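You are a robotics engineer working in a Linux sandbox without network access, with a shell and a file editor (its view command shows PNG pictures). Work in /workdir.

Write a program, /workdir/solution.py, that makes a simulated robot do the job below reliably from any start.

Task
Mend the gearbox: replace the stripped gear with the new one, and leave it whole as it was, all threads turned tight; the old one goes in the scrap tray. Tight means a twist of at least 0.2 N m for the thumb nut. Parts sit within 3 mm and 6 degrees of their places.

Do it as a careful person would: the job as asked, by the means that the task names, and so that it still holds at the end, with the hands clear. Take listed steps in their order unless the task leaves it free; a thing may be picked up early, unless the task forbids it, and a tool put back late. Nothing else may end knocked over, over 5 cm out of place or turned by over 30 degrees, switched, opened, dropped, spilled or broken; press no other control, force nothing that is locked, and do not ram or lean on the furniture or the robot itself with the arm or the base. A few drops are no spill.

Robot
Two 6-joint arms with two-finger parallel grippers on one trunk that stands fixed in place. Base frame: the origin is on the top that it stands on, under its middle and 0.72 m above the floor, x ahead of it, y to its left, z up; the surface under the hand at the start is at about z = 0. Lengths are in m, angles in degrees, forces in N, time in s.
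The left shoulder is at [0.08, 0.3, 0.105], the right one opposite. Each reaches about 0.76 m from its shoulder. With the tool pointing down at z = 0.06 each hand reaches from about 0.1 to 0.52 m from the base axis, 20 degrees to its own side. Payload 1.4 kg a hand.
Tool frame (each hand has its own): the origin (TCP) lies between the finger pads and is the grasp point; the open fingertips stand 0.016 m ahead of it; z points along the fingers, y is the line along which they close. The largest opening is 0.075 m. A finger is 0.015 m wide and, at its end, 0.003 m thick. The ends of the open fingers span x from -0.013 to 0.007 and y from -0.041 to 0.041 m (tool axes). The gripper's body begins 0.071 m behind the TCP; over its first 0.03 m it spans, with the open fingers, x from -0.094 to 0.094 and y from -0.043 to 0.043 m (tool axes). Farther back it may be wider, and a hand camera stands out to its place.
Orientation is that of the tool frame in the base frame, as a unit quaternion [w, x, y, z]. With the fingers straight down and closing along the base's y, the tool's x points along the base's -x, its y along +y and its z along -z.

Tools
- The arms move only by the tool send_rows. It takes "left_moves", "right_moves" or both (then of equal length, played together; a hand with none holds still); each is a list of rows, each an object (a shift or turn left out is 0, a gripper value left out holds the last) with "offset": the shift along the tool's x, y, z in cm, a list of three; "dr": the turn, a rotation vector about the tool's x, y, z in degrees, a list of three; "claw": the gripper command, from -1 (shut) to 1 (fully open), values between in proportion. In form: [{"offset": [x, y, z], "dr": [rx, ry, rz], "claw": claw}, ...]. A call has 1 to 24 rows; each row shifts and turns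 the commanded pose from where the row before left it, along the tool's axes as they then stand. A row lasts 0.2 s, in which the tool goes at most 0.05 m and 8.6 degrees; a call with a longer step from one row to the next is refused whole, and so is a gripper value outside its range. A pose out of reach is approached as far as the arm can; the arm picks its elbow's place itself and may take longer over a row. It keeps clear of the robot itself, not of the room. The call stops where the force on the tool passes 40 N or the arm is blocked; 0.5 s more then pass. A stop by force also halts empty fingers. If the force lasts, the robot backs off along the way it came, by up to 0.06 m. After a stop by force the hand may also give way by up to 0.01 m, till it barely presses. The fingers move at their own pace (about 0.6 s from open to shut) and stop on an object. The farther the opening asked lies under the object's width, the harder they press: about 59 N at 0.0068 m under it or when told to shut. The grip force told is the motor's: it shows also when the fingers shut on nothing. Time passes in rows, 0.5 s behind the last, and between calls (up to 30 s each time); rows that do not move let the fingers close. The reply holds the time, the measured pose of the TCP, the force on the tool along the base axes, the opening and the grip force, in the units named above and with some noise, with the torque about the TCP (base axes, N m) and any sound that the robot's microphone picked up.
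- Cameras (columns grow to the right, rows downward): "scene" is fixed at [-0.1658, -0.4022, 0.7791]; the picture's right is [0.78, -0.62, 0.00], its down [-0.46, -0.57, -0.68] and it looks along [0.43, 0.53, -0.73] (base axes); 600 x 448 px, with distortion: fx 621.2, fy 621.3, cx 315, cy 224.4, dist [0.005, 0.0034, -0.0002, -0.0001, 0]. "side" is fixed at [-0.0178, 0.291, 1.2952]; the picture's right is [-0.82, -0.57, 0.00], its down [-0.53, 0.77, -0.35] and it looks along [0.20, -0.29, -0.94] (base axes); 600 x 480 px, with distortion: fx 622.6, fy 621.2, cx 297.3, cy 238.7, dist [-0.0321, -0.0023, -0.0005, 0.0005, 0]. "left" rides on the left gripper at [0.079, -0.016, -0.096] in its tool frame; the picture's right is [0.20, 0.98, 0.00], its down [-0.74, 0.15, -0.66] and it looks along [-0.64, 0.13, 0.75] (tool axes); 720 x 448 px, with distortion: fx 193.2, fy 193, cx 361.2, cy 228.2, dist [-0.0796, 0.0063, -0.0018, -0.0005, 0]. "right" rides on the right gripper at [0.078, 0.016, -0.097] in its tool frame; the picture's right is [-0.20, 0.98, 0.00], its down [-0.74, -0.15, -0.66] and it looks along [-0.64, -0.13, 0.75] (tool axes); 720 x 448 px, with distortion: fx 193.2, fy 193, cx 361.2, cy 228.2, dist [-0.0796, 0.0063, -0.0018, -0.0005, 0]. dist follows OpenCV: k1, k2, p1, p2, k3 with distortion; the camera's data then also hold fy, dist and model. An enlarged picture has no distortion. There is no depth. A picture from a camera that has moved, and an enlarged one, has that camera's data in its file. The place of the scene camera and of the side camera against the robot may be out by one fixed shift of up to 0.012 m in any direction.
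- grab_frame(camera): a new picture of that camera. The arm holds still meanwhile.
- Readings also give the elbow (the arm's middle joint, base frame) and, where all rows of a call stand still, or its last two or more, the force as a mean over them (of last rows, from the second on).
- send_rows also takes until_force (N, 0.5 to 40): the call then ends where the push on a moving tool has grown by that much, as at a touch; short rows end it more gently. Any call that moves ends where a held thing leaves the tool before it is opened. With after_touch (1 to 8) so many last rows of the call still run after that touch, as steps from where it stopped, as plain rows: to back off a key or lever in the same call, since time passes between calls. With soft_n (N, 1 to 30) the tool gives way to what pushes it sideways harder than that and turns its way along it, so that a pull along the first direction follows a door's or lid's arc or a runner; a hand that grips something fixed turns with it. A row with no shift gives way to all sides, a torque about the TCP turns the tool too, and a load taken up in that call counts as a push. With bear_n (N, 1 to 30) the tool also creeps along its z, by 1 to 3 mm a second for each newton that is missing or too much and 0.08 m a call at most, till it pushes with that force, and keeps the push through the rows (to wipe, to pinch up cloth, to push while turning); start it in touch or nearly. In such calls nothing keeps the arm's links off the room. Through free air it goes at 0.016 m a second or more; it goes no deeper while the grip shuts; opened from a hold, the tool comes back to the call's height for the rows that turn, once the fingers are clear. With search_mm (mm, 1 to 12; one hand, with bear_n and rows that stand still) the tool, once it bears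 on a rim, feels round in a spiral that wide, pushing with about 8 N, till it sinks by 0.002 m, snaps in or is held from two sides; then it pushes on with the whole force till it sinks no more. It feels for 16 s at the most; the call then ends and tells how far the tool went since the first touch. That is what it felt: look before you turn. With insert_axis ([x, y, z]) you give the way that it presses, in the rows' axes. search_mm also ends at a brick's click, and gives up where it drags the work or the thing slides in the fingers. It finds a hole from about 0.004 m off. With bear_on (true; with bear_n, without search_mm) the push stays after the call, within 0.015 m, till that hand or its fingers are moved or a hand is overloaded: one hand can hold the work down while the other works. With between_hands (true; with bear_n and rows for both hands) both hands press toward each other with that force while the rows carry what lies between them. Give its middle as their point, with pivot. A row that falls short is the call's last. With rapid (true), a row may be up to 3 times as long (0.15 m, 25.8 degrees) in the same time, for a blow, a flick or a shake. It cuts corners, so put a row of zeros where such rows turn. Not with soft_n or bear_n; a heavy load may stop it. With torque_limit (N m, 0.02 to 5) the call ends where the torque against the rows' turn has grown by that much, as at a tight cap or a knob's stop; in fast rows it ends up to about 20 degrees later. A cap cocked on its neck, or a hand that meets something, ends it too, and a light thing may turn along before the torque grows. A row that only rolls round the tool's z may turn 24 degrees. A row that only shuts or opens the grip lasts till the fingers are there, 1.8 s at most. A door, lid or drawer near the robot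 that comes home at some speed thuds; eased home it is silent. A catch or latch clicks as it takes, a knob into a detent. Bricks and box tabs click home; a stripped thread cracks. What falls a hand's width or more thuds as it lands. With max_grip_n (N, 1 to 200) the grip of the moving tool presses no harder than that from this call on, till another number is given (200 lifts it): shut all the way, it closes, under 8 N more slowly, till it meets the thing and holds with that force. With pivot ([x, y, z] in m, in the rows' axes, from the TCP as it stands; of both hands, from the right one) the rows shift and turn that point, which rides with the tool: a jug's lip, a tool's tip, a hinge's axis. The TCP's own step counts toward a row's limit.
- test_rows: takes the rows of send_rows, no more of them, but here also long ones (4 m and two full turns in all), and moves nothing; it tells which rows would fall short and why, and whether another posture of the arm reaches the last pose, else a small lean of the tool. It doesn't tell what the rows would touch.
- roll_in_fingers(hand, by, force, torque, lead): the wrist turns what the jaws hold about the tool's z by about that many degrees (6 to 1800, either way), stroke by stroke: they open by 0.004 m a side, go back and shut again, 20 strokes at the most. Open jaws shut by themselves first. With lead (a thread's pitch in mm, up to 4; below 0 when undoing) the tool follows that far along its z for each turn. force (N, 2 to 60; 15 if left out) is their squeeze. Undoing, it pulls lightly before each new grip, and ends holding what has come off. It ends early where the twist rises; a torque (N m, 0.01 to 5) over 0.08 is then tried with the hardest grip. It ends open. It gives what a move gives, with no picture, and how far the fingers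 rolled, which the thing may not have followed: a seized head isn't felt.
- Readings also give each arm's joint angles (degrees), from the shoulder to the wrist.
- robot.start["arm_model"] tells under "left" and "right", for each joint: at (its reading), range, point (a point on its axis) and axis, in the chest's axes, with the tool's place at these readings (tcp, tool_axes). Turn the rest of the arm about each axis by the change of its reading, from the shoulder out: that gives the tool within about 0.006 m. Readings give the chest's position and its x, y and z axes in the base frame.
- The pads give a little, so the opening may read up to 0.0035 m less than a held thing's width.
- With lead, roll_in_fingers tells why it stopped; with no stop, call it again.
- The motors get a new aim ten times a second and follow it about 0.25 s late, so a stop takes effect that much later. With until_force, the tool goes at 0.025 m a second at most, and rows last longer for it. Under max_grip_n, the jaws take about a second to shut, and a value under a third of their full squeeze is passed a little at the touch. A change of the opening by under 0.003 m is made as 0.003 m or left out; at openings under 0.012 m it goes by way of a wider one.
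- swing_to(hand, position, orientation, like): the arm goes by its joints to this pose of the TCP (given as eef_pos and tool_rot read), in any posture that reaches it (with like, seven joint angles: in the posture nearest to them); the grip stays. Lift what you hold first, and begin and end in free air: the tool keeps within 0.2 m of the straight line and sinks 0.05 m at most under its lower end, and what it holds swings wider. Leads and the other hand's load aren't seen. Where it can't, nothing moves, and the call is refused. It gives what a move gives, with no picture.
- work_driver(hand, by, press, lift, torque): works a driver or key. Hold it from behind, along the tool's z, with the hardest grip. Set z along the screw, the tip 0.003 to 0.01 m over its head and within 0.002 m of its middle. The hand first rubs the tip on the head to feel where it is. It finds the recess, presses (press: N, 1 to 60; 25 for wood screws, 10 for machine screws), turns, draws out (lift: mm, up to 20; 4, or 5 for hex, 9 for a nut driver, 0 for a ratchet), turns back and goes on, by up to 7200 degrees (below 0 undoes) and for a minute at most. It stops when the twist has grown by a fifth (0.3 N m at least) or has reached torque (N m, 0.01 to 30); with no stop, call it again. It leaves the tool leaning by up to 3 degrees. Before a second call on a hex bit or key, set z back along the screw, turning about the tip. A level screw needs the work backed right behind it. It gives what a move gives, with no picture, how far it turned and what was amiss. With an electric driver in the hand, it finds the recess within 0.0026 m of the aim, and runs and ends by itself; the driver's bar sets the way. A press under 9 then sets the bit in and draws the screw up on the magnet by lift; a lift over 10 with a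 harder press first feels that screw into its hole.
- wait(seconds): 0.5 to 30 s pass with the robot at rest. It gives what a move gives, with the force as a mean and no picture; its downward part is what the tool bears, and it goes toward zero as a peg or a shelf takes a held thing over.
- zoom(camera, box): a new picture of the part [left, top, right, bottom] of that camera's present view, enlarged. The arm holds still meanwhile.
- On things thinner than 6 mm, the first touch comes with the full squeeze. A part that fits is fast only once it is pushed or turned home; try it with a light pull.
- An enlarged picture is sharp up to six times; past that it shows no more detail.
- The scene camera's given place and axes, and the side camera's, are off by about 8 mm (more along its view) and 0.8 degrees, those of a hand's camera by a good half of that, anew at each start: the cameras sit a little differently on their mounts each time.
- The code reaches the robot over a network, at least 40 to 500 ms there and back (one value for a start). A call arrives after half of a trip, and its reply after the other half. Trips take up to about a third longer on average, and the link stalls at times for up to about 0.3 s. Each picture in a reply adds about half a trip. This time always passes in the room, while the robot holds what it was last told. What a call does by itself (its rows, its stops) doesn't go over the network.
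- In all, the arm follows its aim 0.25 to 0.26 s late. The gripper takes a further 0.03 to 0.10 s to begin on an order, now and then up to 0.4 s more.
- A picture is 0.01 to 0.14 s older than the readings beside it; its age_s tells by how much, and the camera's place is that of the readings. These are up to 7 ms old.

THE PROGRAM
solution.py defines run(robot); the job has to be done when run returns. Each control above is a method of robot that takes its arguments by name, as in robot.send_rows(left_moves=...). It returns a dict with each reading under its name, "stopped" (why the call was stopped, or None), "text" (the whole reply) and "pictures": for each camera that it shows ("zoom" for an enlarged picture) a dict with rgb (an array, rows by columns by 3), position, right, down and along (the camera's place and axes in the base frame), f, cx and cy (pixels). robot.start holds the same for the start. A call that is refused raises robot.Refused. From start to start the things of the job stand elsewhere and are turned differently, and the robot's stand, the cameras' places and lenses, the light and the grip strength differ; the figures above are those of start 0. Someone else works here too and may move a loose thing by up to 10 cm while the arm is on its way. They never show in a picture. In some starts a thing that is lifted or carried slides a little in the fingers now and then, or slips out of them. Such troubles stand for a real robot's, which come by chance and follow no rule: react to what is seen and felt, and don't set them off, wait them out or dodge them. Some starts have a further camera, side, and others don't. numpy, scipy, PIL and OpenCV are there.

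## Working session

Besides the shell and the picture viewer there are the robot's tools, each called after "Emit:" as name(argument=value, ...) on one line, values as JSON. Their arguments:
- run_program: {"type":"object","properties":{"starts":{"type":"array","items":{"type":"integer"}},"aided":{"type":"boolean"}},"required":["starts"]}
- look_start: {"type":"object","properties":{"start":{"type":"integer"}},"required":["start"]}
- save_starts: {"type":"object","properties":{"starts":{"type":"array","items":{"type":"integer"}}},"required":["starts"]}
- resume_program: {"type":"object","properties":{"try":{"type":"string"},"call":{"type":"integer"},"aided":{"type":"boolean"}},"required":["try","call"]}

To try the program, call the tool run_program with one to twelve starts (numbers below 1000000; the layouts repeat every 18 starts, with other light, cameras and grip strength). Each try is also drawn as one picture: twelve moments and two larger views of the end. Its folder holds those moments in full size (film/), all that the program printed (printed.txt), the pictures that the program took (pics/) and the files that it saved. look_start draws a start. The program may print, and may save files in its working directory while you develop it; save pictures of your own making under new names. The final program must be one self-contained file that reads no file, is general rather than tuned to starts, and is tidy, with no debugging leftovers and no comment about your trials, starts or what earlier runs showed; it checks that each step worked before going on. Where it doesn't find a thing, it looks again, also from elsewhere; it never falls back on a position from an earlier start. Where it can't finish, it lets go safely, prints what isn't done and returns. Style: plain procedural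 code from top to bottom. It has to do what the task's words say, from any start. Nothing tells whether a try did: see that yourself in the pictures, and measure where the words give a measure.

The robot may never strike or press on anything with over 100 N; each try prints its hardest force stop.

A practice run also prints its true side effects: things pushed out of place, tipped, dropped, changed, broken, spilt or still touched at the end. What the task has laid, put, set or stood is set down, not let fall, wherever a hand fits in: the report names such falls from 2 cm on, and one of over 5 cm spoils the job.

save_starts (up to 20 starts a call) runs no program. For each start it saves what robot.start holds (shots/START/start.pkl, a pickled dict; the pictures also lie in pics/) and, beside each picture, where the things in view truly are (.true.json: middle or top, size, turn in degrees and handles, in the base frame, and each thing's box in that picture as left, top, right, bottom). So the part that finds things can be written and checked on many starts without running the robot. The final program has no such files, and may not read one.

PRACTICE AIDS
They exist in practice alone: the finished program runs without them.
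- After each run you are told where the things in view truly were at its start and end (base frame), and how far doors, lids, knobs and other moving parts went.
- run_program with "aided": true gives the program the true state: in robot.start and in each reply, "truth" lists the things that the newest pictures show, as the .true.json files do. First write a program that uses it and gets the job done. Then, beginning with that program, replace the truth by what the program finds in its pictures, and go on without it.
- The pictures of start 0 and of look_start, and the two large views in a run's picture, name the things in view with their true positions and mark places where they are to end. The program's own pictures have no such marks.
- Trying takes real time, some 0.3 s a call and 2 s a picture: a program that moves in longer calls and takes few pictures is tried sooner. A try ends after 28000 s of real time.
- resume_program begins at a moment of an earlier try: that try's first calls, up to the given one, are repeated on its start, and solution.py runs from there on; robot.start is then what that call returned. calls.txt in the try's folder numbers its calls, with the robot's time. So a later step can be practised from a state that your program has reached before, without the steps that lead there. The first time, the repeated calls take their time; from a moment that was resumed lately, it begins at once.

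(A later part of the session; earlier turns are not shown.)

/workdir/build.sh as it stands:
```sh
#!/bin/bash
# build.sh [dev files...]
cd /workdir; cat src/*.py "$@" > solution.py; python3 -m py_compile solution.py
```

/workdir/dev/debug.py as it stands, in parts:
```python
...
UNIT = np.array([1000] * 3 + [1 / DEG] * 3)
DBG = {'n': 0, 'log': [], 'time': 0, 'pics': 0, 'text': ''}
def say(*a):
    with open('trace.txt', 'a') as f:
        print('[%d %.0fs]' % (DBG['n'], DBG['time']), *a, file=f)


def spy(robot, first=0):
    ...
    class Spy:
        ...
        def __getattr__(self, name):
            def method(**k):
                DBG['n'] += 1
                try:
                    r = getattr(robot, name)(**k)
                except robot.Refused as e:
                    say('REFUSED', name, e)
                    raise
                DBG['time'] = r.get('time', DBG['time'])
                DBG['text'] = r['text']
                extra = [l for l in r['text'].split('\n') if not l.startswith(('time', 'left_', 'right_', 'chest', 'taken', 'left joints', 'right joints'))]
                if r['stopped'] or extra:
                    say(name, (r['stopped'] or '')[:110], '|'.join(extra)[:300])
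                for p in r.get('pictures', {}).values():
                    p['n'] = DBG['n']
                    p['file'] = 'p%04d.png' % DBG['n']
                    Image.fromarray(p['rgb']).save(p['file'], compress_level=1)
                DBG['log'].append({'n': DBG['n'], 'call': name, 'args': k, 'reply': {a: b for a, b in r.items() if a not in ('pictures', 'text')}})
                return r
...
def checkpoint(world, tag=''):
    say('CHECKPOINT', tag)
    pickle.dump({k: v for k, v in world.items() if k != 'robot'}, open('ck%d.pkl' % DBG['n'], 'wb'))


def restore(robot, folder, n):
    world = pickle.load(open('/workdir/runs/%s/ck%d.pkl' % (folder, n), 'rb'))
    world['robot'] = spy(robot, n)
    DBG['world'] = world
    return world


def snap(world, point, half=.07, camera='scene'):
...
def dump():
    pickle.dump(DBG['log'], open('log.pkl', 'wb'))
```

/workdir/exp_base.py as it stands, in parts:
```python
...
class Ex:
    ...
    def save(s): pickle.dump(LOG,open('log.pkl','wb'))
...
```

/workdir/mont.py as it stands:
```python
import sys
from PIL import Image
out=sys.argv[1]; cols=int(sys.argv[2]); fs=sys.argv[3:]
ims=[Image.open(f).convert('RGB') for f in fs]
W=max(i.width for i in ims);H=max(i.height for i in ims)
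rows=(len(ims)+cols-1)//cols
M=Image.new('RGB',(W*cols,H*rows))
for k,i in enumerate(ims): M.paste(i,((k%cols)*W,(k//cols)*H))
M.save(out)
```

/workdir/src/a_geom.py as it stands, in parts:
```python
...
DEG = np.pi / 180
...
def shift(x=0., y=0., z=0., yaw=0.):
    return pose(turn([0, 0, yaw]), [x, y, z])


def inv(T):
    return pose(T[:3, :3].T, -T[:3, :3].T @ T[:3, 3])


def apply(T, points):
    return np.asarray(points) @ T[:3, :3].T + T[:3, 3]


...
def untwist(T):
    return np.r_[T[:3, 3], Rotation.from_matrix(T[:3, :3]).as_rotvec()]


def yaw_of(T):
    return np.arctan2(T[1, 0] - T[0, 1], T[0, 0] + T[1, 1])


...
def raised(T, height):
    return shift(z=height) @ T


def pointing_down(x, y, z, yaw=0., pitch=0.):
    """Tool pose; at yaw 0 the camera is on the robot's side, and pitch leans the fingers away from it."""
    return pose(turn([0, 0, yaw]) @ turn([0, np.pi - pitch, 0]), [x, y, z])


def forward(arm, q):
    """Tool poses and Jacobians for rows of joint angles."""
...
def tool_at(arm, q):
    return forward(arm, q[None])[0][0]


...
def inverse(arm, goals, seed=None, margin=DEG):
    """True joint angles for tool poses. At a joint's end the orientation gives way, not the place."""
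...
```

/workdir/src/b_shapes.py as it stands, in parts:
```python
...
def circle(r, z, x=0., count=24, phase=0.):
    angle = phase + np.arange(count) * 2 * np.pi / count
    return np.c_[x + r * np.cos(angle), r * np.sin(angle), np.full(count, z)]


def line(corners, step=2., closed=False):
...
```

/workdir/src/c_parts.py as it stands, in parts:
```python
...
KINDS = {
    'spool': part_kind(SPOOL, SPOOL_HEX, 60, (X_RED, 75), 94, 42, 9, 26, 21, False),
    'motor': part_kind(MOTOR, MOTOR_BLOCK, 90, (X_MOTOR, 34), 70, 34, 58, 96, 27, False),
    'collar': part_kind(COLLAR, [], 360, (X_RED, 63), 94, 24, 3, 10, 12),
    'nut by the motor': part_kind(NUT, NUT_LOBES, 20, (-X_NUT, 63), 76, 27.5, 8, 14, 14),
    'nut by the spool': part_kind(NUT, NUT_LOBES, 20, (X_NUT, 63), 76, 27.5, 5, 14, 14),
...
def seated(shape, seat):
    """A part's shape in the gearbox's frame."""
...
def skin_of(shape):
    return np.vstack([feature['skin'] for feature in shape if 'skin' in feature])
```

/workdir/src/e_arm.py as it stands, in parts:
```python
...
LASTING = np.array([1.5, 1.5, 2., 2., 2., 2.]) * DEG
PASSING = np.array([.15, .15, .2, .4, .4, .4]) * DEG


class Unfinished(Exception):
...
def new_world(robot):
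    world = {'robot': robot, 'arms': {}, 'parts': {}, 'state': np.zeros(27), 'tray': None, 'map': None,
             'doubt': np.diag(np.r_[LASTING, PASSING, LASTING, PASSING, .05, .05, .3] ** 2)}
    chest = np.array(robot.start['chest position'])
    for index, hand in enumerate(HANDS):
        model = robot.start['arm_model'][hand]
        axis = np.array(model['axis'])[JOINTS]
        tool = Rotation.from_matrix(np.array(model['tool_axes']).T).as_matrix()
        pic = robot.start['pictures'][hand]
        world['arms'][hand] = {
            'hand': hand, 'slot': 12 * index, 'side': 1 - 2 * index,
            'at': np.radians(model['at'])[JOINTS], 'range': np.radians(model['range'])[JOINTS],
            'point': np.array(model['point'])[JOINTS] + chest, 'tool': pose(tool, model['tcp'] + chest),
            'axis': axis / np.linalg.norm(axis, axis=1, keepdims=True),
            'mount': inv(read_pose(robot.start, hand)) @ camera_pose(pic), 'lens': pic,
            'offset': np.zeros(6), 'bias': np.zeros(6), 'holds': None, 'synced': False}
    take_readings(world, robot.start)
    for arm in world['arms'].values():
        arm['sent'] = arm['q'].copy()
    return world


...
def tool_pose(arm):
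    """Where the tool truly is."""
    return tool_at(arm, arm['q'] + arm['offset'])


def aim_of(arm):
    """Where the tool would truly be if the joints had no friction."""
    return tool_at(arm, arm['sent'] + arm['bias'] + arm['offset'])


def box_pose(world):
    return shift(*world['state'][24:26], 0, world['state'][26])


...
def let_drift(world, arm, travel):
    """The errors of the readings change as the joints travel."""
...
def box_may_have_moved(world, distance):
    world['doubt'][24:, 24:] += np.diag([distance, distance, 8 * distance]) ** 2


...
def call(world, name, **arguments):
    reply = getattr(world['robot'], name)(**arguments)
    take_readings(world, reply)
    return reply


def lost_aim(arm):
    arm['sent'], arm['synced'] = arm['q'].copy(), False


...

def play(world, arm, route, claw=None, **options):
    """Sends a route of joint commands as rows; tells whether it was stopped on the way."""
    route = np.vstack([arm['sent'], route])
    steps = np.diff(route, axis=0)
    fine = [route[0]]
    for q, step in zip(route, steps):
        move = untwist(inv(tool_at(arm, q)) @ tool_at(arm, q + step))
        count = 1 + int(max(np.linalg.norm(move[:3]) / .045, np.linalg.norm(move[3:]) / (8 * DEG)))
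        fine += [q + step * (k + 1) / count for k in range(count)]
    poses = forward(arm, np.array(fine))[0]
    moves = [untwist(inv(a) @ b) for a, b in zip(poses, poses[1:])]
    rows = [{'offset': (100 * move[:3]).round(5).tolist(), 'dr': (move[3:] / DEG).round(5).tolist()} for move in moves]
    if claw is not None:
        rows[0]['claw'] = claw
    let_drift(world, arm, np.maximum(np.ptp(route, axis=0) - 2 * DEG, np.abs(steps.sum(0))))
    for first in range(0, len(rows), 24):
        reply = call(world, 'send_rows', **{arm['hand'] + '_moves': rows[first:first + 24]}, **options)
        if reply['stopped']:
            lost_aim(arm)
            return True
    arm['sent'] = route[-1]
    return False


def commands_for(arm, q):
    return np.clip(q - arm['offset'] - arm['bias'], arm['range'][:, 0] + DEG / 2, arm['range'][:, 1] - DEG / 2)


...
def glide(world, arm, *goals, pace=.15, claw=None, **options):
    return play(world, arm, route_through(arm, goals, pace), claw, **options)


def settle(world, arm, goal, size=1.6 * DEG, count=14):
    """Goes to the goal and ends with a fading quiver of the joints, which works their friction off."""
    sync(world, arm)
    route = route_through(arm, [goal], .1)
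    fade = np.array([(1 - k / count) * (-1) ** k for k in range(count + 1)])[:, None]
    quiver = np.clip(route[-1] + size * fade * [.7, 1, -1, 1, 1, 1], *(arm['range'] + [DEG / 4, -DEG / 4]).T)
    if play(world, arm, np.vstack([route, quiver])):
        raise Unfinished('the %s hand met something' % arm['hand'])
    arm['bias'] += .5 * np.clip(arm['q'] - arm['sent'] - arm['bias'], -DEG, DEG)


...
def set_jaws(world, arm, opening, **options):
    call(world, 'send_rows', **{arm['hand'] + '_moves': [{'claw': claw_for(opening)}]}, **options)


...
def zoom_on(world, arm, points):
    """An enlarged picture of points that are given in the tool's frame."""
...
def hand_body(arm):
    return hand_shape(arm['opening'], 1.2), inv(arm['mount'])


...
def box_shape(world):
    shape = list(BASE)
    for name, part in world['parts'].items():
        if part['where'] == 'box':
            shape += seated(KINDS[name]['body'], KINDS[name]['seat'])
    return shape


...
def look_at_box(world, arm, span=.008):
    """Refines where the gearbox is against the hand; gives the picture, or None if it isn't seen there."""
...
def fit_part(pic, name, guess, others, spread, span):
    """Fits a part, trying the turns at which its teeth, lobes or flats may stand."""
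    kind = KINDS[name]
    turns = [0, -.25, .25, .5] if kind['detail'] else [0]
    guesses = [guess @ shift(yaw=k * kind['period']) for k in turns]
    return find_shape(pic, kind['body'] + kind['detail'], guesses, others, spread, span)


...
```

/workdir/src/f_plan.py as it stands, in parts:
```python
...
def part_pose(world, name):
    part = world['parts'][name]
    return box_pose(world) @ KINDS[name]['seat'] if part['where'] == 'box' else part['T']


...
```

```bash
cd /workdir && R=runs/007_start4; python3 mont.py v/m.png 2 $R/p0075.png $R/p0077.png $R/p0078.png $R/p0080.png $R/p0081.png $R/p0083.png; cat $R/printed.txt | head -30; python3 - <<'E'
import pickle
L=pickle.load(open('/workdir/runs/007_start4/log.pkl','rb'))
for e in L:
    if e.get('call')=='roll_in_fingers': print(e['reply'])
E
```

```text
{'stopped': None, 'time': 206.1, 'left_eef_pos': [0.2028, 0.3992, 0.1477], 'left_tool_rot': [0.002, -0.249, 0.969, 0.001], 'left_contact_force': [0.6, -0.5, -0.3], 'left_mean force': [0.0, -0.05, 0.04], 'left_torque': [-0.01, 0.0, -0.04], 'left_opening': 0.0751, 'left_gripper_force': 0.1, 'left_joint angles': [-33.6, -11.9, 0.0, 110.0, 81.6, 90.0, -4.8], 'left_elbow': [0.031, 0.281, 0.3629], 'right_eef_pos': [0.3423, -0.2741, 0.0915], 'right_tool_rot': [-0.022, 0.757, -0.653, 0.014], 'right_contact_force': [-0.2, 0.3, -0.5], 'right_mean force': [-0.25, -0.14, -0.07], 'right_torque': [-0.04, -0.02, -0.02], 'right_opening': 0.0747, 'right_gripper_force': 0.0, 'right_joint angles': [14.1, 0.5, 0.0, 111.8, 64.7, 89.9, -84.3], 'right_elbow': [0.0821, -0.295, 0.369], 'chest position': [0.0, -0.0, 0.1047], 'chest axes': [[1.0, 0.0, 0.0], [0.0, 1.0, 0.0], [0.0, 0.0, 1.0]], 'fingers rolled': -148.0, 'strokes': 5}
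{'stopped': None, 'time': 280.1, 'left_eef_pos': [0.2028, 0.3992, 0.1477], 'left_tool_rot': [0.002, -0.249, 0.969, 0.001], 'left_contact_force': [-0.1, 0.5, 0.1], 'left_mean force': [0.17, -0.05, -0.09], 'left_torque': [-0.02, 0.0, 0.02], 'left_opening': 0.0751, 'left_gripper_force': 0.1, 'left_joint angles': [-33.6, -11.9, 0.0, 110.0, 81.6, 90.0, -4.8], 'left_elbow': [0.031, 0.281, 0.3629], 'right_eef_pos': [0.3556, -0.2748, 0.0831], 'right_tool_rot': [0.042, -0.6, 0.799, -0.029], 'right_contact_force': [2.3, 0.6, 1.7], 'right_mean force': [1.81, -0.31, 2.17], 'right_torque': [-0.04, -0.01, -0.02], 'right_opening': 0.0744, 'right_gripper_force': 0.0, 'right_joint angles': [12.9, 4.8, 0.0, 109.1, 60.2, 91.1, -61.0], 'right_elbow': [0.1011, -0.291, 0.368], 'chest position': [0.0, -0.0, 0.1047], 'chest axes': [[1.0, 0.0, 0.0], [0.0, 1.0, 0.0], [0.0, 0.0, 1.0]], 'fingers rolled': -3.0, 'strokes': 3}
{'stopped': None, 'time': 353.0, 'left_eef_pos': [0.2028, 0.3992, 0.1477], 'left_tool_rot': [0.002, -0.249, 0.969, 0.001], 'left_contact_force': [0.4, 0.1, -0.2], 'left_mean force': [0.19, 0.19, 0.16], 'left_torque': [-0.02, -0.01, -0.04], 'left_opening': 0.0751, 'left_gripper_force': 0.1, 'left_joint angles': [-33.6, -11.9, 0.0, 110.0, 81.6, 90.0, -4.8], 'left_elbow': [0.031, 0.281, 0.3629], 'right_eef_pos': [0.3479, -0.2756, 0.0713], 'right_tool_rot': [-0.021, 0.903, -0.429, 0.019], 'right_contact_force': [0.5, 0.2, 0.6], 'right_mean force': [-0.65, 0.4, 0.57], 'right_torque': [-0.02, -0.01, 0.01], 'right_opening': 0.0751, 'right_gripper_force': 0.2, 'right_joint angles': [12.3, -2.7, 0.0, 119.8, 59.6, 89.5, -116.8], 'right_elbow': [0.0681, -0.298, 0.3691], 'chest position': [0.0, -0.0, 0.1047], 'chest axes': [[1.0, 0.0, 0.0], [0.0, 1.0, 0.0], [0.0, 0.0, 1.0]], 'fingers rolled':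 -33.0, 'strokes': 4}
```

View /workdir/v/m.png

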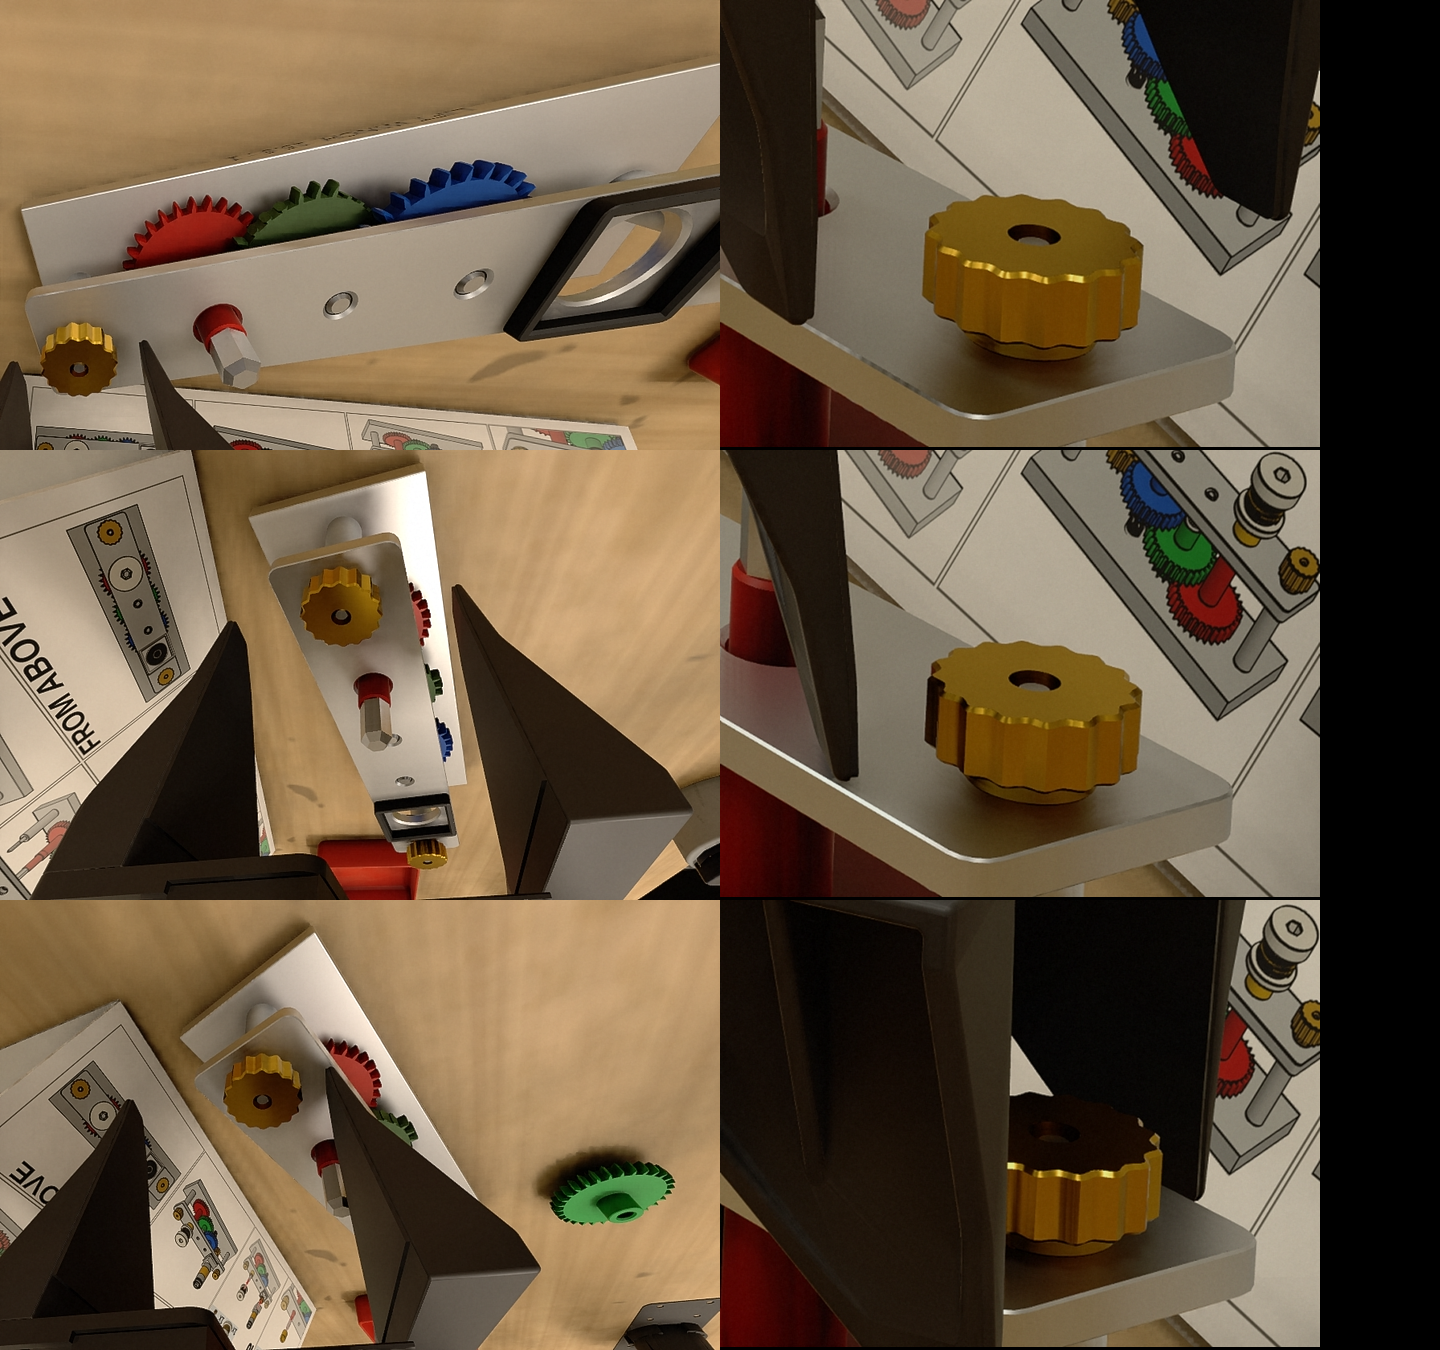

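```bash
cd /workdir && ls old runs runs/00[2-6]* | head -100 | tr '\n' ' '; for f in old/*.py; do echo "== $f"; wc -l $f; done
```

```text
old: e1.py e2.py e3.py t1.py t2.py t3.py t4.py t5.py t6.py t7.py t8.py  runs: 002_start2 003_start1 003_start4 004_start3 005_start3 006_start6 007_start4  runs/002_start2: box.png calls.txt film film.png gear.png leaf.png leaf1.png leaf2.png leaf3.png leaf4.png pics printed.txt solution.py  runs/003_start1: calls.txt film film.png pics printed.txt solution.py z_gear.png z_spool.png z_stripped_gear.png z_winch_motor.png  runs/003_start4: calls.txt film film.png pics printed.txt solution.py z_gear.png z_spool.png z_stripped_gear.png z_winch_motor.png  runs/004_start3: a0.png calls.txt f-0.5.png f-1.png f0.png f1.png film film.png log.pkl pics printed.txt solution.py  runs/005_start3: calls.txt film film.png g0scene.png g1scene.png g2scene.png g3scene.png log.pkl pics printed.txt r00.png r00z.png r01z.png r02z.png r03.png r03z.png r04z.png r05z.png r06.png r06z.png r07z.png r08z.png r09.png r09z.png == old/e1.py
19 old/e1.py
== old/e2.py
25 old/e2.py
== old/e3.py
34 old/e3.py
== old/t1.py
17 old/t1.py
== old/t2.py
11 old/t2.py
== old/t3.py
31 old/t3.py
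== old/t4.py
16 old/t4.py
== old/t5.py
26 old/t5.py
== old/t6.py
24 old/t6.py
== old/t7.py
11 old/t7.py
== old/t8.py
13 old/t8.py
```

```bash
cd /workdir && cat > dev/x2.py <<'E'


def run(robot):
    try:
        world = new_world(spy(robot)); DBG['world'] = world
        arm = world['arms']['right']
        rec = []
        glide(world, arm, raised(aim_of(arm), .04))
        for P in (pointing_down(.36, -.3, .15, 1.2), pointing_down(.2, -.42, .1, 0)):
            glide(world, arm, P)
            settle(world, arm, P)
            q0 = arm['sent'].copy()
            path = np.r_[np.arange(0, 2.01, .2), np.arange(1.8, -2.01, -.2), np.arange(-1.8, .01, .2)]
            for a in path:
                play(world, arm, [q0 + a * DEG * np.array([1, 1, 1, -1, 1, 1])])
                rec.append((arm['sent'].copy(), arm['q'].copy(), DBG['time']))
            # one-row steps of various sizes
            for a in (3, 0, -3, 0, 6, 3, 0, 1.5, 0):
                play(world, arm, [q0 + a * DEG * np.array([1, 1, 1, -1, 1, 1])])
                rec.append((arm['sent'].copy(), arm['q'].copy(), DBG['time']))
            call(world, 'wait', seconds=10)
            rec.append((arm['sent'].copy(), arm['q'].copy(), DBG['time']))
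        pickle.dump(rec, open('rec.pkl', 'wb'))
    finally:
        dump()
E
./build.sh dev/debug.py dev/x2.py
```

```text
(no output)
```

Emit:
run_program(starts=[21,22,24])

```text
start 21: the program ran to its end; ended at 126 s after 108 calls; force stops 0; side effects: none; picture: runs/008_start21/film.png
truly, at the start (base frame, m): gearbox base middle [0.248, -0.05, 0.038], turned -108.0 degrees; output gear middle [0.229, -0.108, 0.054], turned -108.0 degrees; gear middle [0.331, -0.246, 0.016], turned 177.0 degrees; blue gear middle [0.256, -0.027, 0.04], turned -108.0 degrees; pillar middle [0.284, 0.056, 0.035], turned -108.0 degrees; pillar middle [0.213, -0.157, 0.035], turned -108.0 degrees; gearbox cover middle [0.248, -0.05, 0.063], turned -108.0 degrees; thumb nut middle [0.284, 0.056, 0.07], turned -108.0 degrees; thumb nut middle [0.213, -0.157, 0.07], turned -108.0 degrees; winch motor middle [0.27, 0.013, 0.082], turned -108.0 degrees; spool middle [0.229, -0.108, 0.088], turned -108.0 degrees; stripped gear middle [0.243, -0.067, 0.03], turned -108.0 degrees; scrap tray top [0.324, 0.26, 0.004], turned -87.0 degrees; scrap tray middle [0.324, 0.26, 0.015], turned -87.0 degrees; leaflet middle [0.574, -0.05, 0.133], turned -86.0 degrees
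truly, at the end (base frame, m): gearbox base middle [0.248, -0.05, 0.038], turned -108.0 degrees; output gear middle [0.229, -0.108, 0.054], turned -108.0 degrees; gear middle [0.331, -0.246, 0.016], turned 177.0 degrees; blue gear middle [0.256, -0.027, 0.04], turned -108.0 degrees; pillar middle [0.284, 0.056, 0.035], turned -108.0 degrees; pillar middle [0.213, -0.157, 0.035], turned -108.0 degrees; gearbox cover middle [0.248, -0.05, 0.063], turned -108.0 degrees; shaft collar middle [0.229, -0.108, 0.068], turned -108.0 degrees; thumb nut middle [0.284, 0.056, 0.07], turned -108.0 degrees; thumb nut middle [0.213, -0.157, 0.07], turned -108.0 degrees; winch motor middle [0.27, 0.013, 0.082], turned -108.0 degrees; spool middle [0.229, -0.108, 0.088], turned -108.0 degrees; stripped gear middle [0.243, -0.067, 0.03], turned -108.0 degrees; scrap tray top [0.324, 0.26, 0.004], turned -87.0 degrees; scrap tray middle [0.324, 0.26, 0.015], turned -87.0 degrees; leaflet middle [0.574, -0.05, 0.133], turned -86.0 degrees

start 22: the program ran to its end; ended at 115 s after 108 calls; force stops 0; side effects: none; picture: runs/008_start22/film.png
truly, at the start (base frame, m): gearbox base middle [0.316, -0.17, 0.038], turned -76.0 degrees; output gear middle [0.331, -0.228, 0.054], turned -76.0 degrees; gear middle [0.176, -0.063, 0.016], turned 59.0 degrees; blue gear middle [0.31, -0.146, 0.04], turned -76.0 degrees; pillar middle [0.289, -0.061, 0.035], turned -76.0 degrees; pillar middle [0.344, -0.279, 0.035], turned -76.0 degrees; gearbox cover middle [0.316, -0.17, 0.063], turned -76.0 degrees; shaft collar middle [0.331, -0.228, 0.068], turned -76.0 degrees; thumb nut middle [0.289, -0.061, 0.07], turned -76.0 degrees; thumb nut middle [0.344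, -0.279, 0.07], turned -76.0 degrees; winch motor middle [0.3, -0.105, 0.082], turned -76.0 degrees; spool middle [0.331, -0.228, 0.088], turned -76.0 degrees; stripped gear middle [0.321, -0.187, 0.03], turned -76.0 degrees; scrap tray top [0.324, 0.16, 0.004], turned -87.0 degrees; scrap tray middle [0.324, 0.16, 0.015], turned -87.0 degrees; leaflet middle [0.515, -0.109, 0.133], turned -93.0 degrees
truly, at the end (base frame, m): gearbox base middle [0.316, -0.17, 0.038], turned -76.0 degrees; output gear middle [0.331, -0.228, 0.054], turned -76.0 degrees; spacer middle [0.31, -0.146, 0.019], turned -76.0 degrees; gear middle [0.176, -0.063, 0.016], turned 59.0 degrees; blue gear middle [0.31, -0.146, 0.04], turned -76.0 degrees; pillar middle [0.289, -0.061, 0.035], turned -76.0 degrees; pillar middle [0.344, -0.279, 0.035], turned -76.0 degrees; gearbox cover middle [0.316, -0.17, 0.063], turned -76.0 degrees; shaft collar middle [0.331, -0.228, 0.068], turned -76.0 degrees; thumb nut middle [0.289, -0.061, 0.07], turned -76.0 degrees; thumb nut middle [0.344, -0.279, 0.07], turned -76.0 degrees; winch motor middle [0.3, -0.105, 0.082], turned -76.0 degrees; spool middle [0.331, -0.228, 0.088], turned -76.0 degrees; stripped gear middle [0.321, -0.187, 0.03], turned -76.0 degrees; scrap tray top [0.324, 0.16, 0.004], turned -87.0 degrees; scrap tray middle [0.324, 0.16, 0.015], turned -87.0 degrees

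start 24: the program ran to its end; ended at 115 s after 108 calls; force stops 0; side effects: none; picture: runs/008_start24/film.png
truly, at the start (base frame, m): gearbox base middle [0.203, -0.041, 0.038], turned -80.0 degrees; output gear middle [0.213, -0.1, 0.054], turned -80.0 degrees; spacer middle [0.198, -0.017, 0.019], turned -80.0 degrees; gear middle [0.258, -0.254, 0.016], turned -114.0 degrees; blue gear middle [0.198, -0.017, 0.04], turned -80.0 degrees; pillar middle [0.222, -0.151, 0.035], turned -80.0 degrees; gearbox cover middle [0.203, -0.041, 0.063], turned -80.0 degrees; shaft collar middle [0.213, -0.1, 0.068], turned -80.0 degrees; thumb nut middle [0.183, 0.07, 0.07], turned -80.0 degrees; thumb nut middle [0.222, -0.151, 0.07], turned -80.0 degrees; winch motor middle [0.191, 0.025, 0.082], turned -80.0 degrees; spool middle [0.213, -0.1, 0.088], turned -80.0 degrees; stripped gear middle [0.206, -0.058, 0.03], turned -80.0 degrees; scrap tray top [0.324, 0.26, 0.004], turned -87.0 degrees; scrap tray middle [0.324, 0.26, 0.015], turned -87.0 degrees; leaflet middle [0.547, 0.022, 0.133], turned -89.0 degrees
truly, at the end (base frame, m): gearbox base middle [0.203, -0.041, 0.038], turned -80.0 degrees; output gear middle [0.213, -0.1, 0.054], turned -80.0 degrees; spacer middle [0.198, -0.017, 0.019], turned -80.0 degrees; gear middle [0.258, -0.254, 0.016], turned -114.0 degrees; blue gear middle [0.198, -0.017, 0.04], turned -80.0 degrees; pillar middle [0.222, -0.151, 0.035], turned -80.0 degrees; gearbox cover middle [0.203, -0.041, 0.063], turned -80.0 degrees; shaft collar middle [0.213, -0.1, 0.068], turned -80.0 degrees; thumb nut middle [0.183, 0.07, 0.07], turned -80.0 degrees; thumb nut middle [0.222, -0.151, 0.07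], turned -80.0 degrees; winch motor middle [0.191, 0.025, 0.082], turned -80.0 degrees; spool middle [0.213, -0.1, 0.088], turned -80.0 degrees; stripped gear middle [0.206, -0.058, 0.03], turned -80.0 degrees; scrap tray top [0.324, 0.26, 0.004], turned -87.0 degrees; scrap tray middle [0.324, 0.26, 0.015], turned -87.0 degrees; leaflet middle [0.547, 0.022, 0.133], turned -89.0 degrees
```

```bash
cd /workdir; ls runs
```

```text
002_start2
003_start1
003_start4
004_start3
005_start3
006_start6
007_start4
008_start21
008_start22
008_start24
```

```bash
cd /workdir && cat > plot.py <<'E'
import numpy as np, cv2
from PIL import Image
def panels(P, cols, fn, w=300, h=220):
    """P: list of (title, [(x,y),...])"""
    rows=(len(P)+cols-1)//cols; M=np.full((rows*h,cols*w,3),255,np.uint8)
    C=[(200,0,0),(0,130,0),(0,0,220),(200,130,0),(130,0,160),(0,150,150)]
    for k,(t,S) in enumerate(P):
        im=M[(k//cols)*h:(k//cols+1)*h,(k%cols)*w:(k%cols+1)*w]
        X=np.concatenate([s[0] for s in S]);Y=np.concatenate([s[1] for s in S])
        x0,x1,y0,y1=X.min(),X.max()+1e-9,min(Y.min(),0),max(Y.max(),0)+1e-9
        f=lambda x,y:(int(35+(x-x0)/(x1-x0)*(w-45)),int(h-18-(y-y0)/(y1-y0)*(h-36)))
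        cv2.line(im,f(x0,0),f(x1,0),(200,200,200))
        for c,s in zip(C*9,S):
            pts=[f(a,b) for a,b in zip(*s)]
            for a,b in zip(pts,pts[1:]): cv2.line(im,a,b,c,1,cv2.LINE_AA)
            for a in pts: cv2.circle(im,a,1,c,-1)
        for s,p in ((t,(40,12)),('%.2f'%y1,(0,24)),('%.2f'%y0,(0,h-18)),('%.1f'%x0,(30,h-4)),('%.1f'%x1,(w-40,h-4))): cv2.putText(im,s,p,0,.38,(0,0,0),1,cv2.LINE_AA)
    Image.fromarray(M).save(fn)
E
python3 - <<'E'
import pickle,numpy as np,sys
sys.path.insert(0,'/workdir')
from plot import *
np.set_printoptions(precision=2,suppress=True,linewidth=200)
P=[]
for s in (21,22,24):
    r=pickle.load(open(f'/workdir/runs/008_start{s}/rec.pkl','rb'))
    S=np.degrees([a[0] for a in r]);Q=np.degrees([a[1] for a in r]); n=len(r)//2
    for j in range(6):
        P.append((f's{s} j{j} q-cmd',[(S[k*n:k*n+41,j]-S[k*n,j],(Q-S)[k*n:k*n+41,j]) for k in (0,1)]))
    for k in (0,1):
        print(s,k,S[k*n]); print(((Q-S)*[1,1,1,-1,1,1])[k*n+41:k*n+n].T)
panels(P,6,'/workdir/v/p.png',250,220)
E
```

```text
21 0 [  7.37  10.42  87.54  82.05  90.   -61.39]
[[-0.27  0.38  0.15 -0.27 -0.35  0.22  0.28 -0.39  0.45  0.12]
 [-0.68  0.79  0.32 -0.81 -0.95  0.82  0.69 -0.51  0.7   0.28]
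 [-0.22  0.65  0.65  0.06  0.01  0.77  0.53 -0.42  1.14  1.05]
 [-0.04  0.28  0.58 -0.03 -0.03  0.37  0.57 -0.16  0.37  0.45]
 [-0.59  0.42  0.38 -0.41 -0.72  0.29  0.63 -0.39  0.39  0.31]
 [-0.63  0.37  0.28 -0.61 -0.51  0.19  0.46 -0.42  0.47  0.38]]
21 1 [-33.17 -11.3  120.39  70.86  90.04 -33.07]
[[-0.17  0.54  0.36 -0.42 -0.24  0.5   0.6  -0.2   0.36  0.28]
 [-0.38  0.21  0.31 -0.13 -0.3   0.41 -0.08 -0.7   0.12  0.02]
 [-0.51  0.9   0.49 -0.52 -0.62  0.71  1.1  -0.26  1.11  0.92]
 [-0.42  0.59  0.47 -0.23 -0.21  0.48  0.87 -0.15  0.49  0.49]
 [-0.5   0.29  0.48 -0.24 -0.53  0.25  0.71 -0.28  0.56  0.55]
 [-0.14  0.66  0.66 -0.55 -0.64  0.66  0.89 -0.32  0.47  0.48]]
22 0 [  7.4   10.42  87.54  82.03  90.   -61.35]
[[-0.12  0.62  0.21 -0.02 -0.31  0.48  0.32 -0.4   0.47  0.4 ]
 [-0.61  0.83  0.32 -0.87 -0.9   0.72  0.28 -0.77  0.72  0.67]
 [-0.12  0.75  0.79 -0.32 -0.43  0.83  0.85 -0.45  0.2   0.05]
 [-0.38  0.57  0.64 -0.34 -0.45  0.48  0.64 -0.42 -0.07 -0.07]
 [-0.49  0.48  0.2  -0.3  -0.62  0.43  0.59 -0.4   0.31  0.32]
 [-0.45  0.55  0.55 -0.06 -0.45  0.45  0.25 -0.35  0.47  0.46]]
22 1 [-33.1  -11.25 120.35  70.82  90.01 -33.01]
[[-0.38  0.49  0.43 -0.36 -0.44  0.21  0.13 -0.48  0.59  0.51]
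 [-0.53  0.48  0.46 -0.53 -0.51  0.54  0.58 -0.33  1.03  0.96]
 [-0.13  0.68  0.25 -0.58 -0.42  0.43  0.34 -0.82  0.4   0.25]
 [-0.15  0.57  0.24 -0.51 -0.33  0.24  0.28 -0.46  0.27  0.33]
 [-0.53  0.5   0.59 -0.45 -0.36  0.48  0.48 -0.46  0.5   0.49]
 [-0.47  0.51  0.62 -0.38 -0.38  0.13  0.3  -0.36  0.71  0.72]]
24 0 [  7.42  10.41  87.51  82.08  90.   -61.34]
[[-0.62  0.2   0.01 -0.37 -0.13  0.21  0.08 -0.33  0.1  -0.01]
 [-0.82  0.38  0.14 -0.94 -0.46  0.89  0.21 -1.02  0.57  0.47]
 [-0.02  1.16  1.12  0.42 -0.12  0.99  1.23  0.26  1.08  0.98]
 [-0.13  0.29  0.79  0.32 -0.08  0.68  0.96  0.3   0.56  0.67]
 [-0.58  0.48  0.4  -0.32 -0.49  0.39  0.5  -0.29  0.3   0.4 ]
 [-0.67  0.35  0.13 -0.47 -0.29  0.15  0.24 -0.16  0.24  0.24]]
24 1 [-33.05 -11.35 120.37  70.85  90.02 -33.17]
[[-0.53  0.04  0.44 -0.51 -0.34  0.17  0.19 -0.73 -0.15 -0.15]
 [-0.07  0.12  0.33 -0.64 -0.29  0.48  0.55 -0.55  0.55  0.44]
 [-0.69  0.71  0.69 -0.16 -0.58  0.04  0.14 -0.5   0.73  0.65]
 [-0.63  0.36  0.48 -0.25 -0.5  -0.12  0.14 -0.32  0.45  0.53]
 [-0.33  0.19  0.39 -0.35 -0.5   0.25  0.46 -0.34  0.19  0.19]
 [-0.74  0.37  0.78 -0.62 -0.65 -0.02  0.18 -0.75 -0.24 -0.24]]
```

View /workdir/v/p.png

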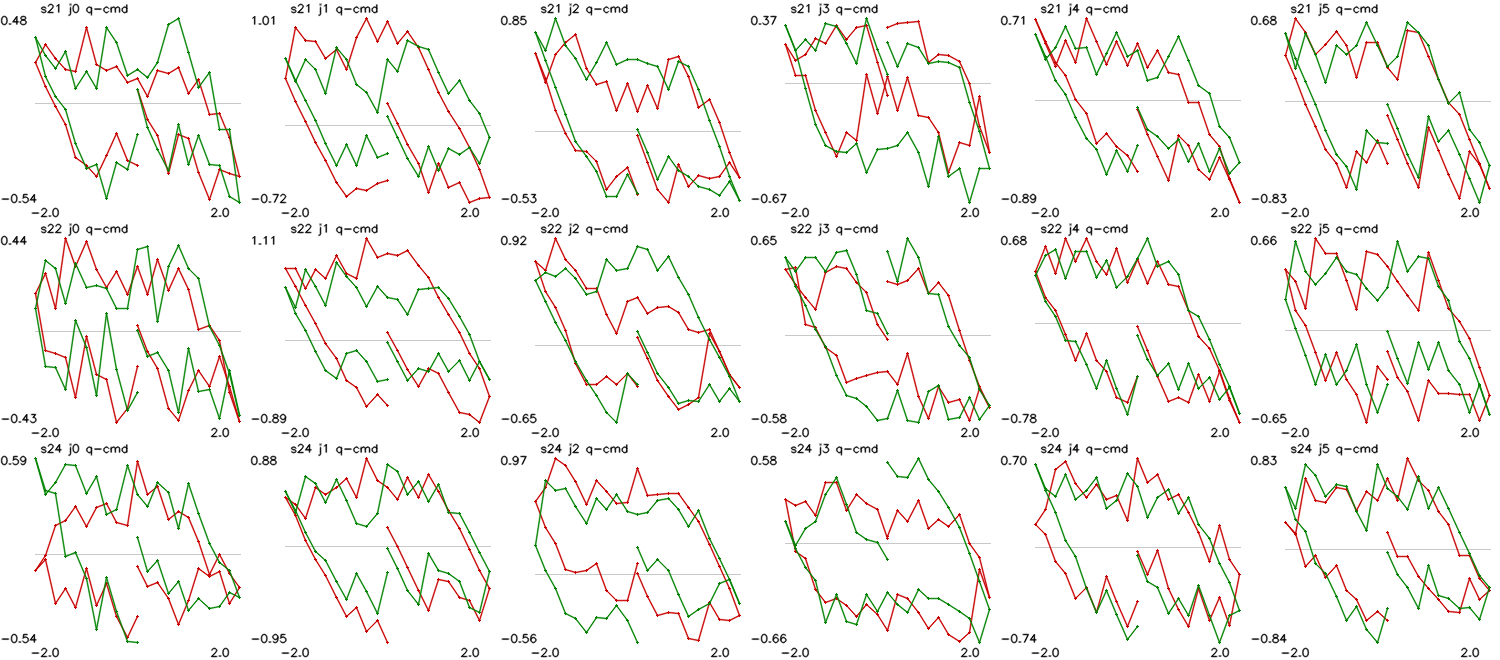

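```bash
cd /workdir
python3 - <<'E'
import re
p='/workdir/src/e_arm.py'; s=open(p).read()
s=s.replace("""PASSING = np.array([.15, .15, .2, .4, .4, .4]) * DEG
""","""PASSING = np.array([.15, .15, .2, .4, .4, .4]) * DEG
FRICTION = np.array([.3, .55, .55, .38, .45, .48]) * DEG
""")
s=s.replace("""'offset': np.zeros(6), 'bias': np.zeros(6), 'holds'""","""'offset': np.zeros(6), 'bias': np.zeros(6), 'lead': np.zeros(6), 'holds'""")
s=s.replace("""    arm['sent'], arm['synced'] = arm['q'].copy(), False""","""    arm['sent'], arm['lead'], arm['synced'] = arm['q'].copy(), np.zeros(6), False""")
a=s.index("def play("); b=s.index("def commands_for")
s=s[:a]+'''def play(world, arm, route, claw=None, lead=True, **options):
    """Sends a route of joint commands as rows; tells whether it was stopped on the way.

    With lead, each joint's command runs ahead by what its friction takes."""
    route = np.vstack([arm['sent'], route])
    steps = np.diff(route, axis=0)
    most = np.array([.04, 7.6 * DEG]) * (3 if options.get('rapid') else 1)
    ahead = arm['lead']
    fine = [route[0] + ahead]
    for q, step in zip(route, steps):
        ahead = np.clip(ahead + 3 * step, -FRICTION, FRICTION) * lead
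        start, end = fine[-1], np.clip(q + step + ahead, *(arm['range'] + [DEG / 4, -DEG / 4]).T)
        move = untwist(inv(tool_at(arm, start)) @ tool_at(arm, end))
        count = 1 + int(max(np.linalg.norm(move.reshape(2, 3), axis=1) / most) / 1.1)
        fine += [start + (end - start) * (k + 1) / count for k in range(count)]
    poses = forward(arm, np.array(fine))[0]
    moves = [untwist(inv(a) @ b) for a, b in zip(poses, poses[1:])]
    rows = [{'offset': (100 * move[:3]).round(5).tolist(), 'dr': (move[3:] / DEG).round(5).tolist()} for move in moves]
    if claw is not None:
        rows[0]['claw'] = claw
    let_drift(world, arm, np.maximum(np.ptp(route, axis=0) - 2 * DEG, np.abs(steps.sum(0))))
    for first in range(0, len(rows), 24):
        reply = call(world, 'send_rows', **{arm['hand'] + '_moves': rows[first:first + 24]}, **options)
        if reply['stopped']:
            lost_aim(arm)
            return True
    arm['sent'], arm['lead'] = route[-1], fine[-1] - route[-1]
    return False


'''+s[b:]
s=s.replace("""    quiver = np.clip(route[-1] + size * fade * [.7, 1, -1, 1, 1, 1], *(arm['range'] + [DEG / 4, -DEG / 4]).T)
    if play(world, arm, np.vstack([route, quiver])):""","""    if play(world, arm, np.vstack([route, route[-1] + size * fade * [.7, 1, -1, 1, 1, 1]]), lead=False):""")
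s=s.replace("""            shape += seated(KINDS[name]['body'], KINDS[name]['seat'])""","""            shape += seated(KINDS[name]['body'], raised(KINDS[name]['seat'], part.get('rise', 0)))""")
open(p,'w').write(s)
p='/workdir/src/f_plan.py'; s=open(p).read()
s=s.replace("""    return box_pose(world) @ KINDS[name]['seat'] if""","""    return raised(box_pose(world) @ KINDS[name]['seat'], part.get('rise', 0)) if""")
open(p,'w').write(s)
E
sed -i "s/    DBG\['world'\] = world\n    return world/&/" dev/debug.py
python3 - <<'E'
p='/workdir/dev/debug.py'; s=open(p).read()
s=s.replace("""    DBG['world'] = world
    return world""","""    DBG['world'] = world
    for a in world['arms'].values(): a.setdefault('lead', np.zeros(6))
    return world""")
s=s.replace("""if not l.startswith(('time',""","""if not l.startswith((' ', 'time',""")
open(p,'w').write(s)
p='/workdir/dev/x1.py'; s=open(p).read()
open('/workdir/dev/rough.py','w').write(s[:s.index('def run(')])
E
cat > dev/x3.py <<'E'


def nut_grasp(world, name, yaw):
    return pointing_down(*part_pose(world, name)[:3, 3] + [0, 0, KINDS[name]['tip'] + .016], yaw) @ shift(-.001)


def arc(world, arm, name, a, b, rise=0., step=7 * DEG, **options):
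    count = 1 + int(abs(b - a) / step)
    goals = [raised(nut_grasp(world, name, a + (b - a) * k / count), rise * k / count) for k in range(count + 1)]
    return play(world, arm, commands_for(arm, inverse(arm, goals)[0]), **options)


def look_nut(world, arm, name):
    kind = KINDS[name]
    P = part_pose(world, name)
    pic = zoom_on(world, arm, apply(inv(tool_pose(arm)) @ P, skin_of(kind['body'])))
    C = tool_pose(arm) @ arm['mount']
    fit = fit_part(pic, name, inv(C) @ P, [hand_body(arm)], [.0004, .0004, .002, .3 * DEG, .3 * DEG, .3], .002)
    return untwist(inv(box_pose(world) @ kind['seat']) @ C @ fit['T'])


def run(robot):
    try:
        world = restore(robot, '007_start4', 75)
        arm = world['arms']['right']; name = 'nut by the spool'; part = world['parts'][name]
        err = lambda yaw: untwist(inv(nut_grasp(world, name, yaw)) @ tool_pose(arm)) * UNIT
        y0 = yaw_of(tool_pose(arm) @ inv(pointing_down(0, 0, 0))); say('yaw', y0 / DEG, arm['q'] / DEG)
        a, b = -80 * DEG, 100 * DEG
        set_jaws(world, arm, .04)
        arc(world, arm, name, y0, a)
        for k in range(10):
            look_at_box(world, arm)
            say('start', err(a), arm['q'] / DEG)
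            n = look_nut(world, arm, name); say('NUT', n * UNIT, 'box', world['state'][24:] * [1000, 1000, 1 / DEG])
            part['rise'] = n[2]
            glide(world, arm, nut_grasp(world, name, a))
            say('start', err(a))
            set_jaws(world, arm, 0); say('grip', arm['opening'], arm['force'])
            for c, d in zip(np.linspace(a, b, 4), np.linspace(a, b, 4)[1:]):
                arc(world, arm, name, c, d)
                say('  turned', err(d), arm['force'], DBG['log'][-1]['reply']['right_torque'], arm['opening'])
            box_may_have_moved(world, .001)
            look_at_box(world, arm)
            if k % 3 == 0: snap(world, part_pose(world, name)[:3, 3], .04)
            checkpoint(world)
            set_jaws(world, arm, .04)
            arc(world, arm, name, b, a, **({'rapid': True, 'step': 20 * DEG} if k % 2 else {}))
    finally:
        dump()
E
./build.sh dev/debug.py dev/rough.py dev/x3.py
```

```text
(no output)
```

Emit:
resume_program(try="007_start4", call=75)

```text
start 4: the program ran to its end; ended at 309 s after 111 calls; force stops 0; side effects: none; picture: runs/009_start4/film.png
truly, at the start (base frame, m): gearbox base middle [0.316, -0.17, 0.038], turned -76.0 degrees; output gear middle [0.331, -0.228, 0.054], turned -76.0 degrees; spacer middle [0.31, -0.146, 0.019], turned -76.0 degrees; gear middle [0.176, -0.063, 0.016], turned 59.0 degrees; blue gear middle [0.31, -0.146, 0.04], turned -76.0 degrees; pillar middle [0.289, -0.061, 0.035], turned -76.0 degrees; pillar middle [0.344, -0.279, 0.035], turned -76.0 degrees; gearbox cover middle [0.316, -0.17, 0.063], turned -76.0 degrees; shaft collar middle [0.331, -0.228, 0.068], turned -76.0 degrees; thumb nut middle [0.289, -0.061, 0.07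], turned -76.0 degrees; thumb nut middle [0.344, -0.279, 0.07], turned -76.0 degrees; winch motor middle [0.3, -0.105, 0.082], turned -76.0 degrees; spool middle [0.331, -0.228, 0.088], turned -76.0 degrees; stripped gear middle [0.321, -0.187, 0.03], turned -76.0 degrees; scrap tray top [0.324, 0.16, 0.004], turned -87.0 degrees; scrap tray middle [0.324, 0.16, 0.015], turned -87.0 degrees
truly, at the end (base frame, m): gearbox base middle [0.318, -0.17, 0.038], turned -75.0 degrees; output gear middle [0.332, -0.228, 0.054], turned -75.0 degrees; spacer middle [0.311, -0.146, 0.019], turned -75.0 degrees; gear middle [0.176, -0.063, 0.016], turned 59.0 degrees; blue gear middle [0.311, -0.146, 0.04], turned -75.0 degrees; pillar middle [0.289, -0.062, 0.035], turned -75.0 degrees; pillar middle [0.346, -0.279, 0.035], turned -75.0 degrees; gearbox cover middle [0.318, -0.17, 0.063], turned -75.0 degrees; thumb nut middle [0.289, -0.062, 0.07], turned -75.0 degrees; thumb nut middle [0.346, -0.279, 0.075], turned -79.0 degrees; winch motor middle [0.236, -0.468, 0.048], turned -8.0 degrees; spool middle [0.376, -0.388, 0.013], turned -34.0 degrees; stripped gear middle [0.322, -0.187, 0.03], turned -75.0 degrees; scrap tray top [0.324, 0.16, 0.004], turned -87.0 degrees; leaflet middle [0.515, -0.109, 0.133], turned -93.0 degrees; scrap tray middle [0.324, 0.16, 0.015], turned -87.0 degrees
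```

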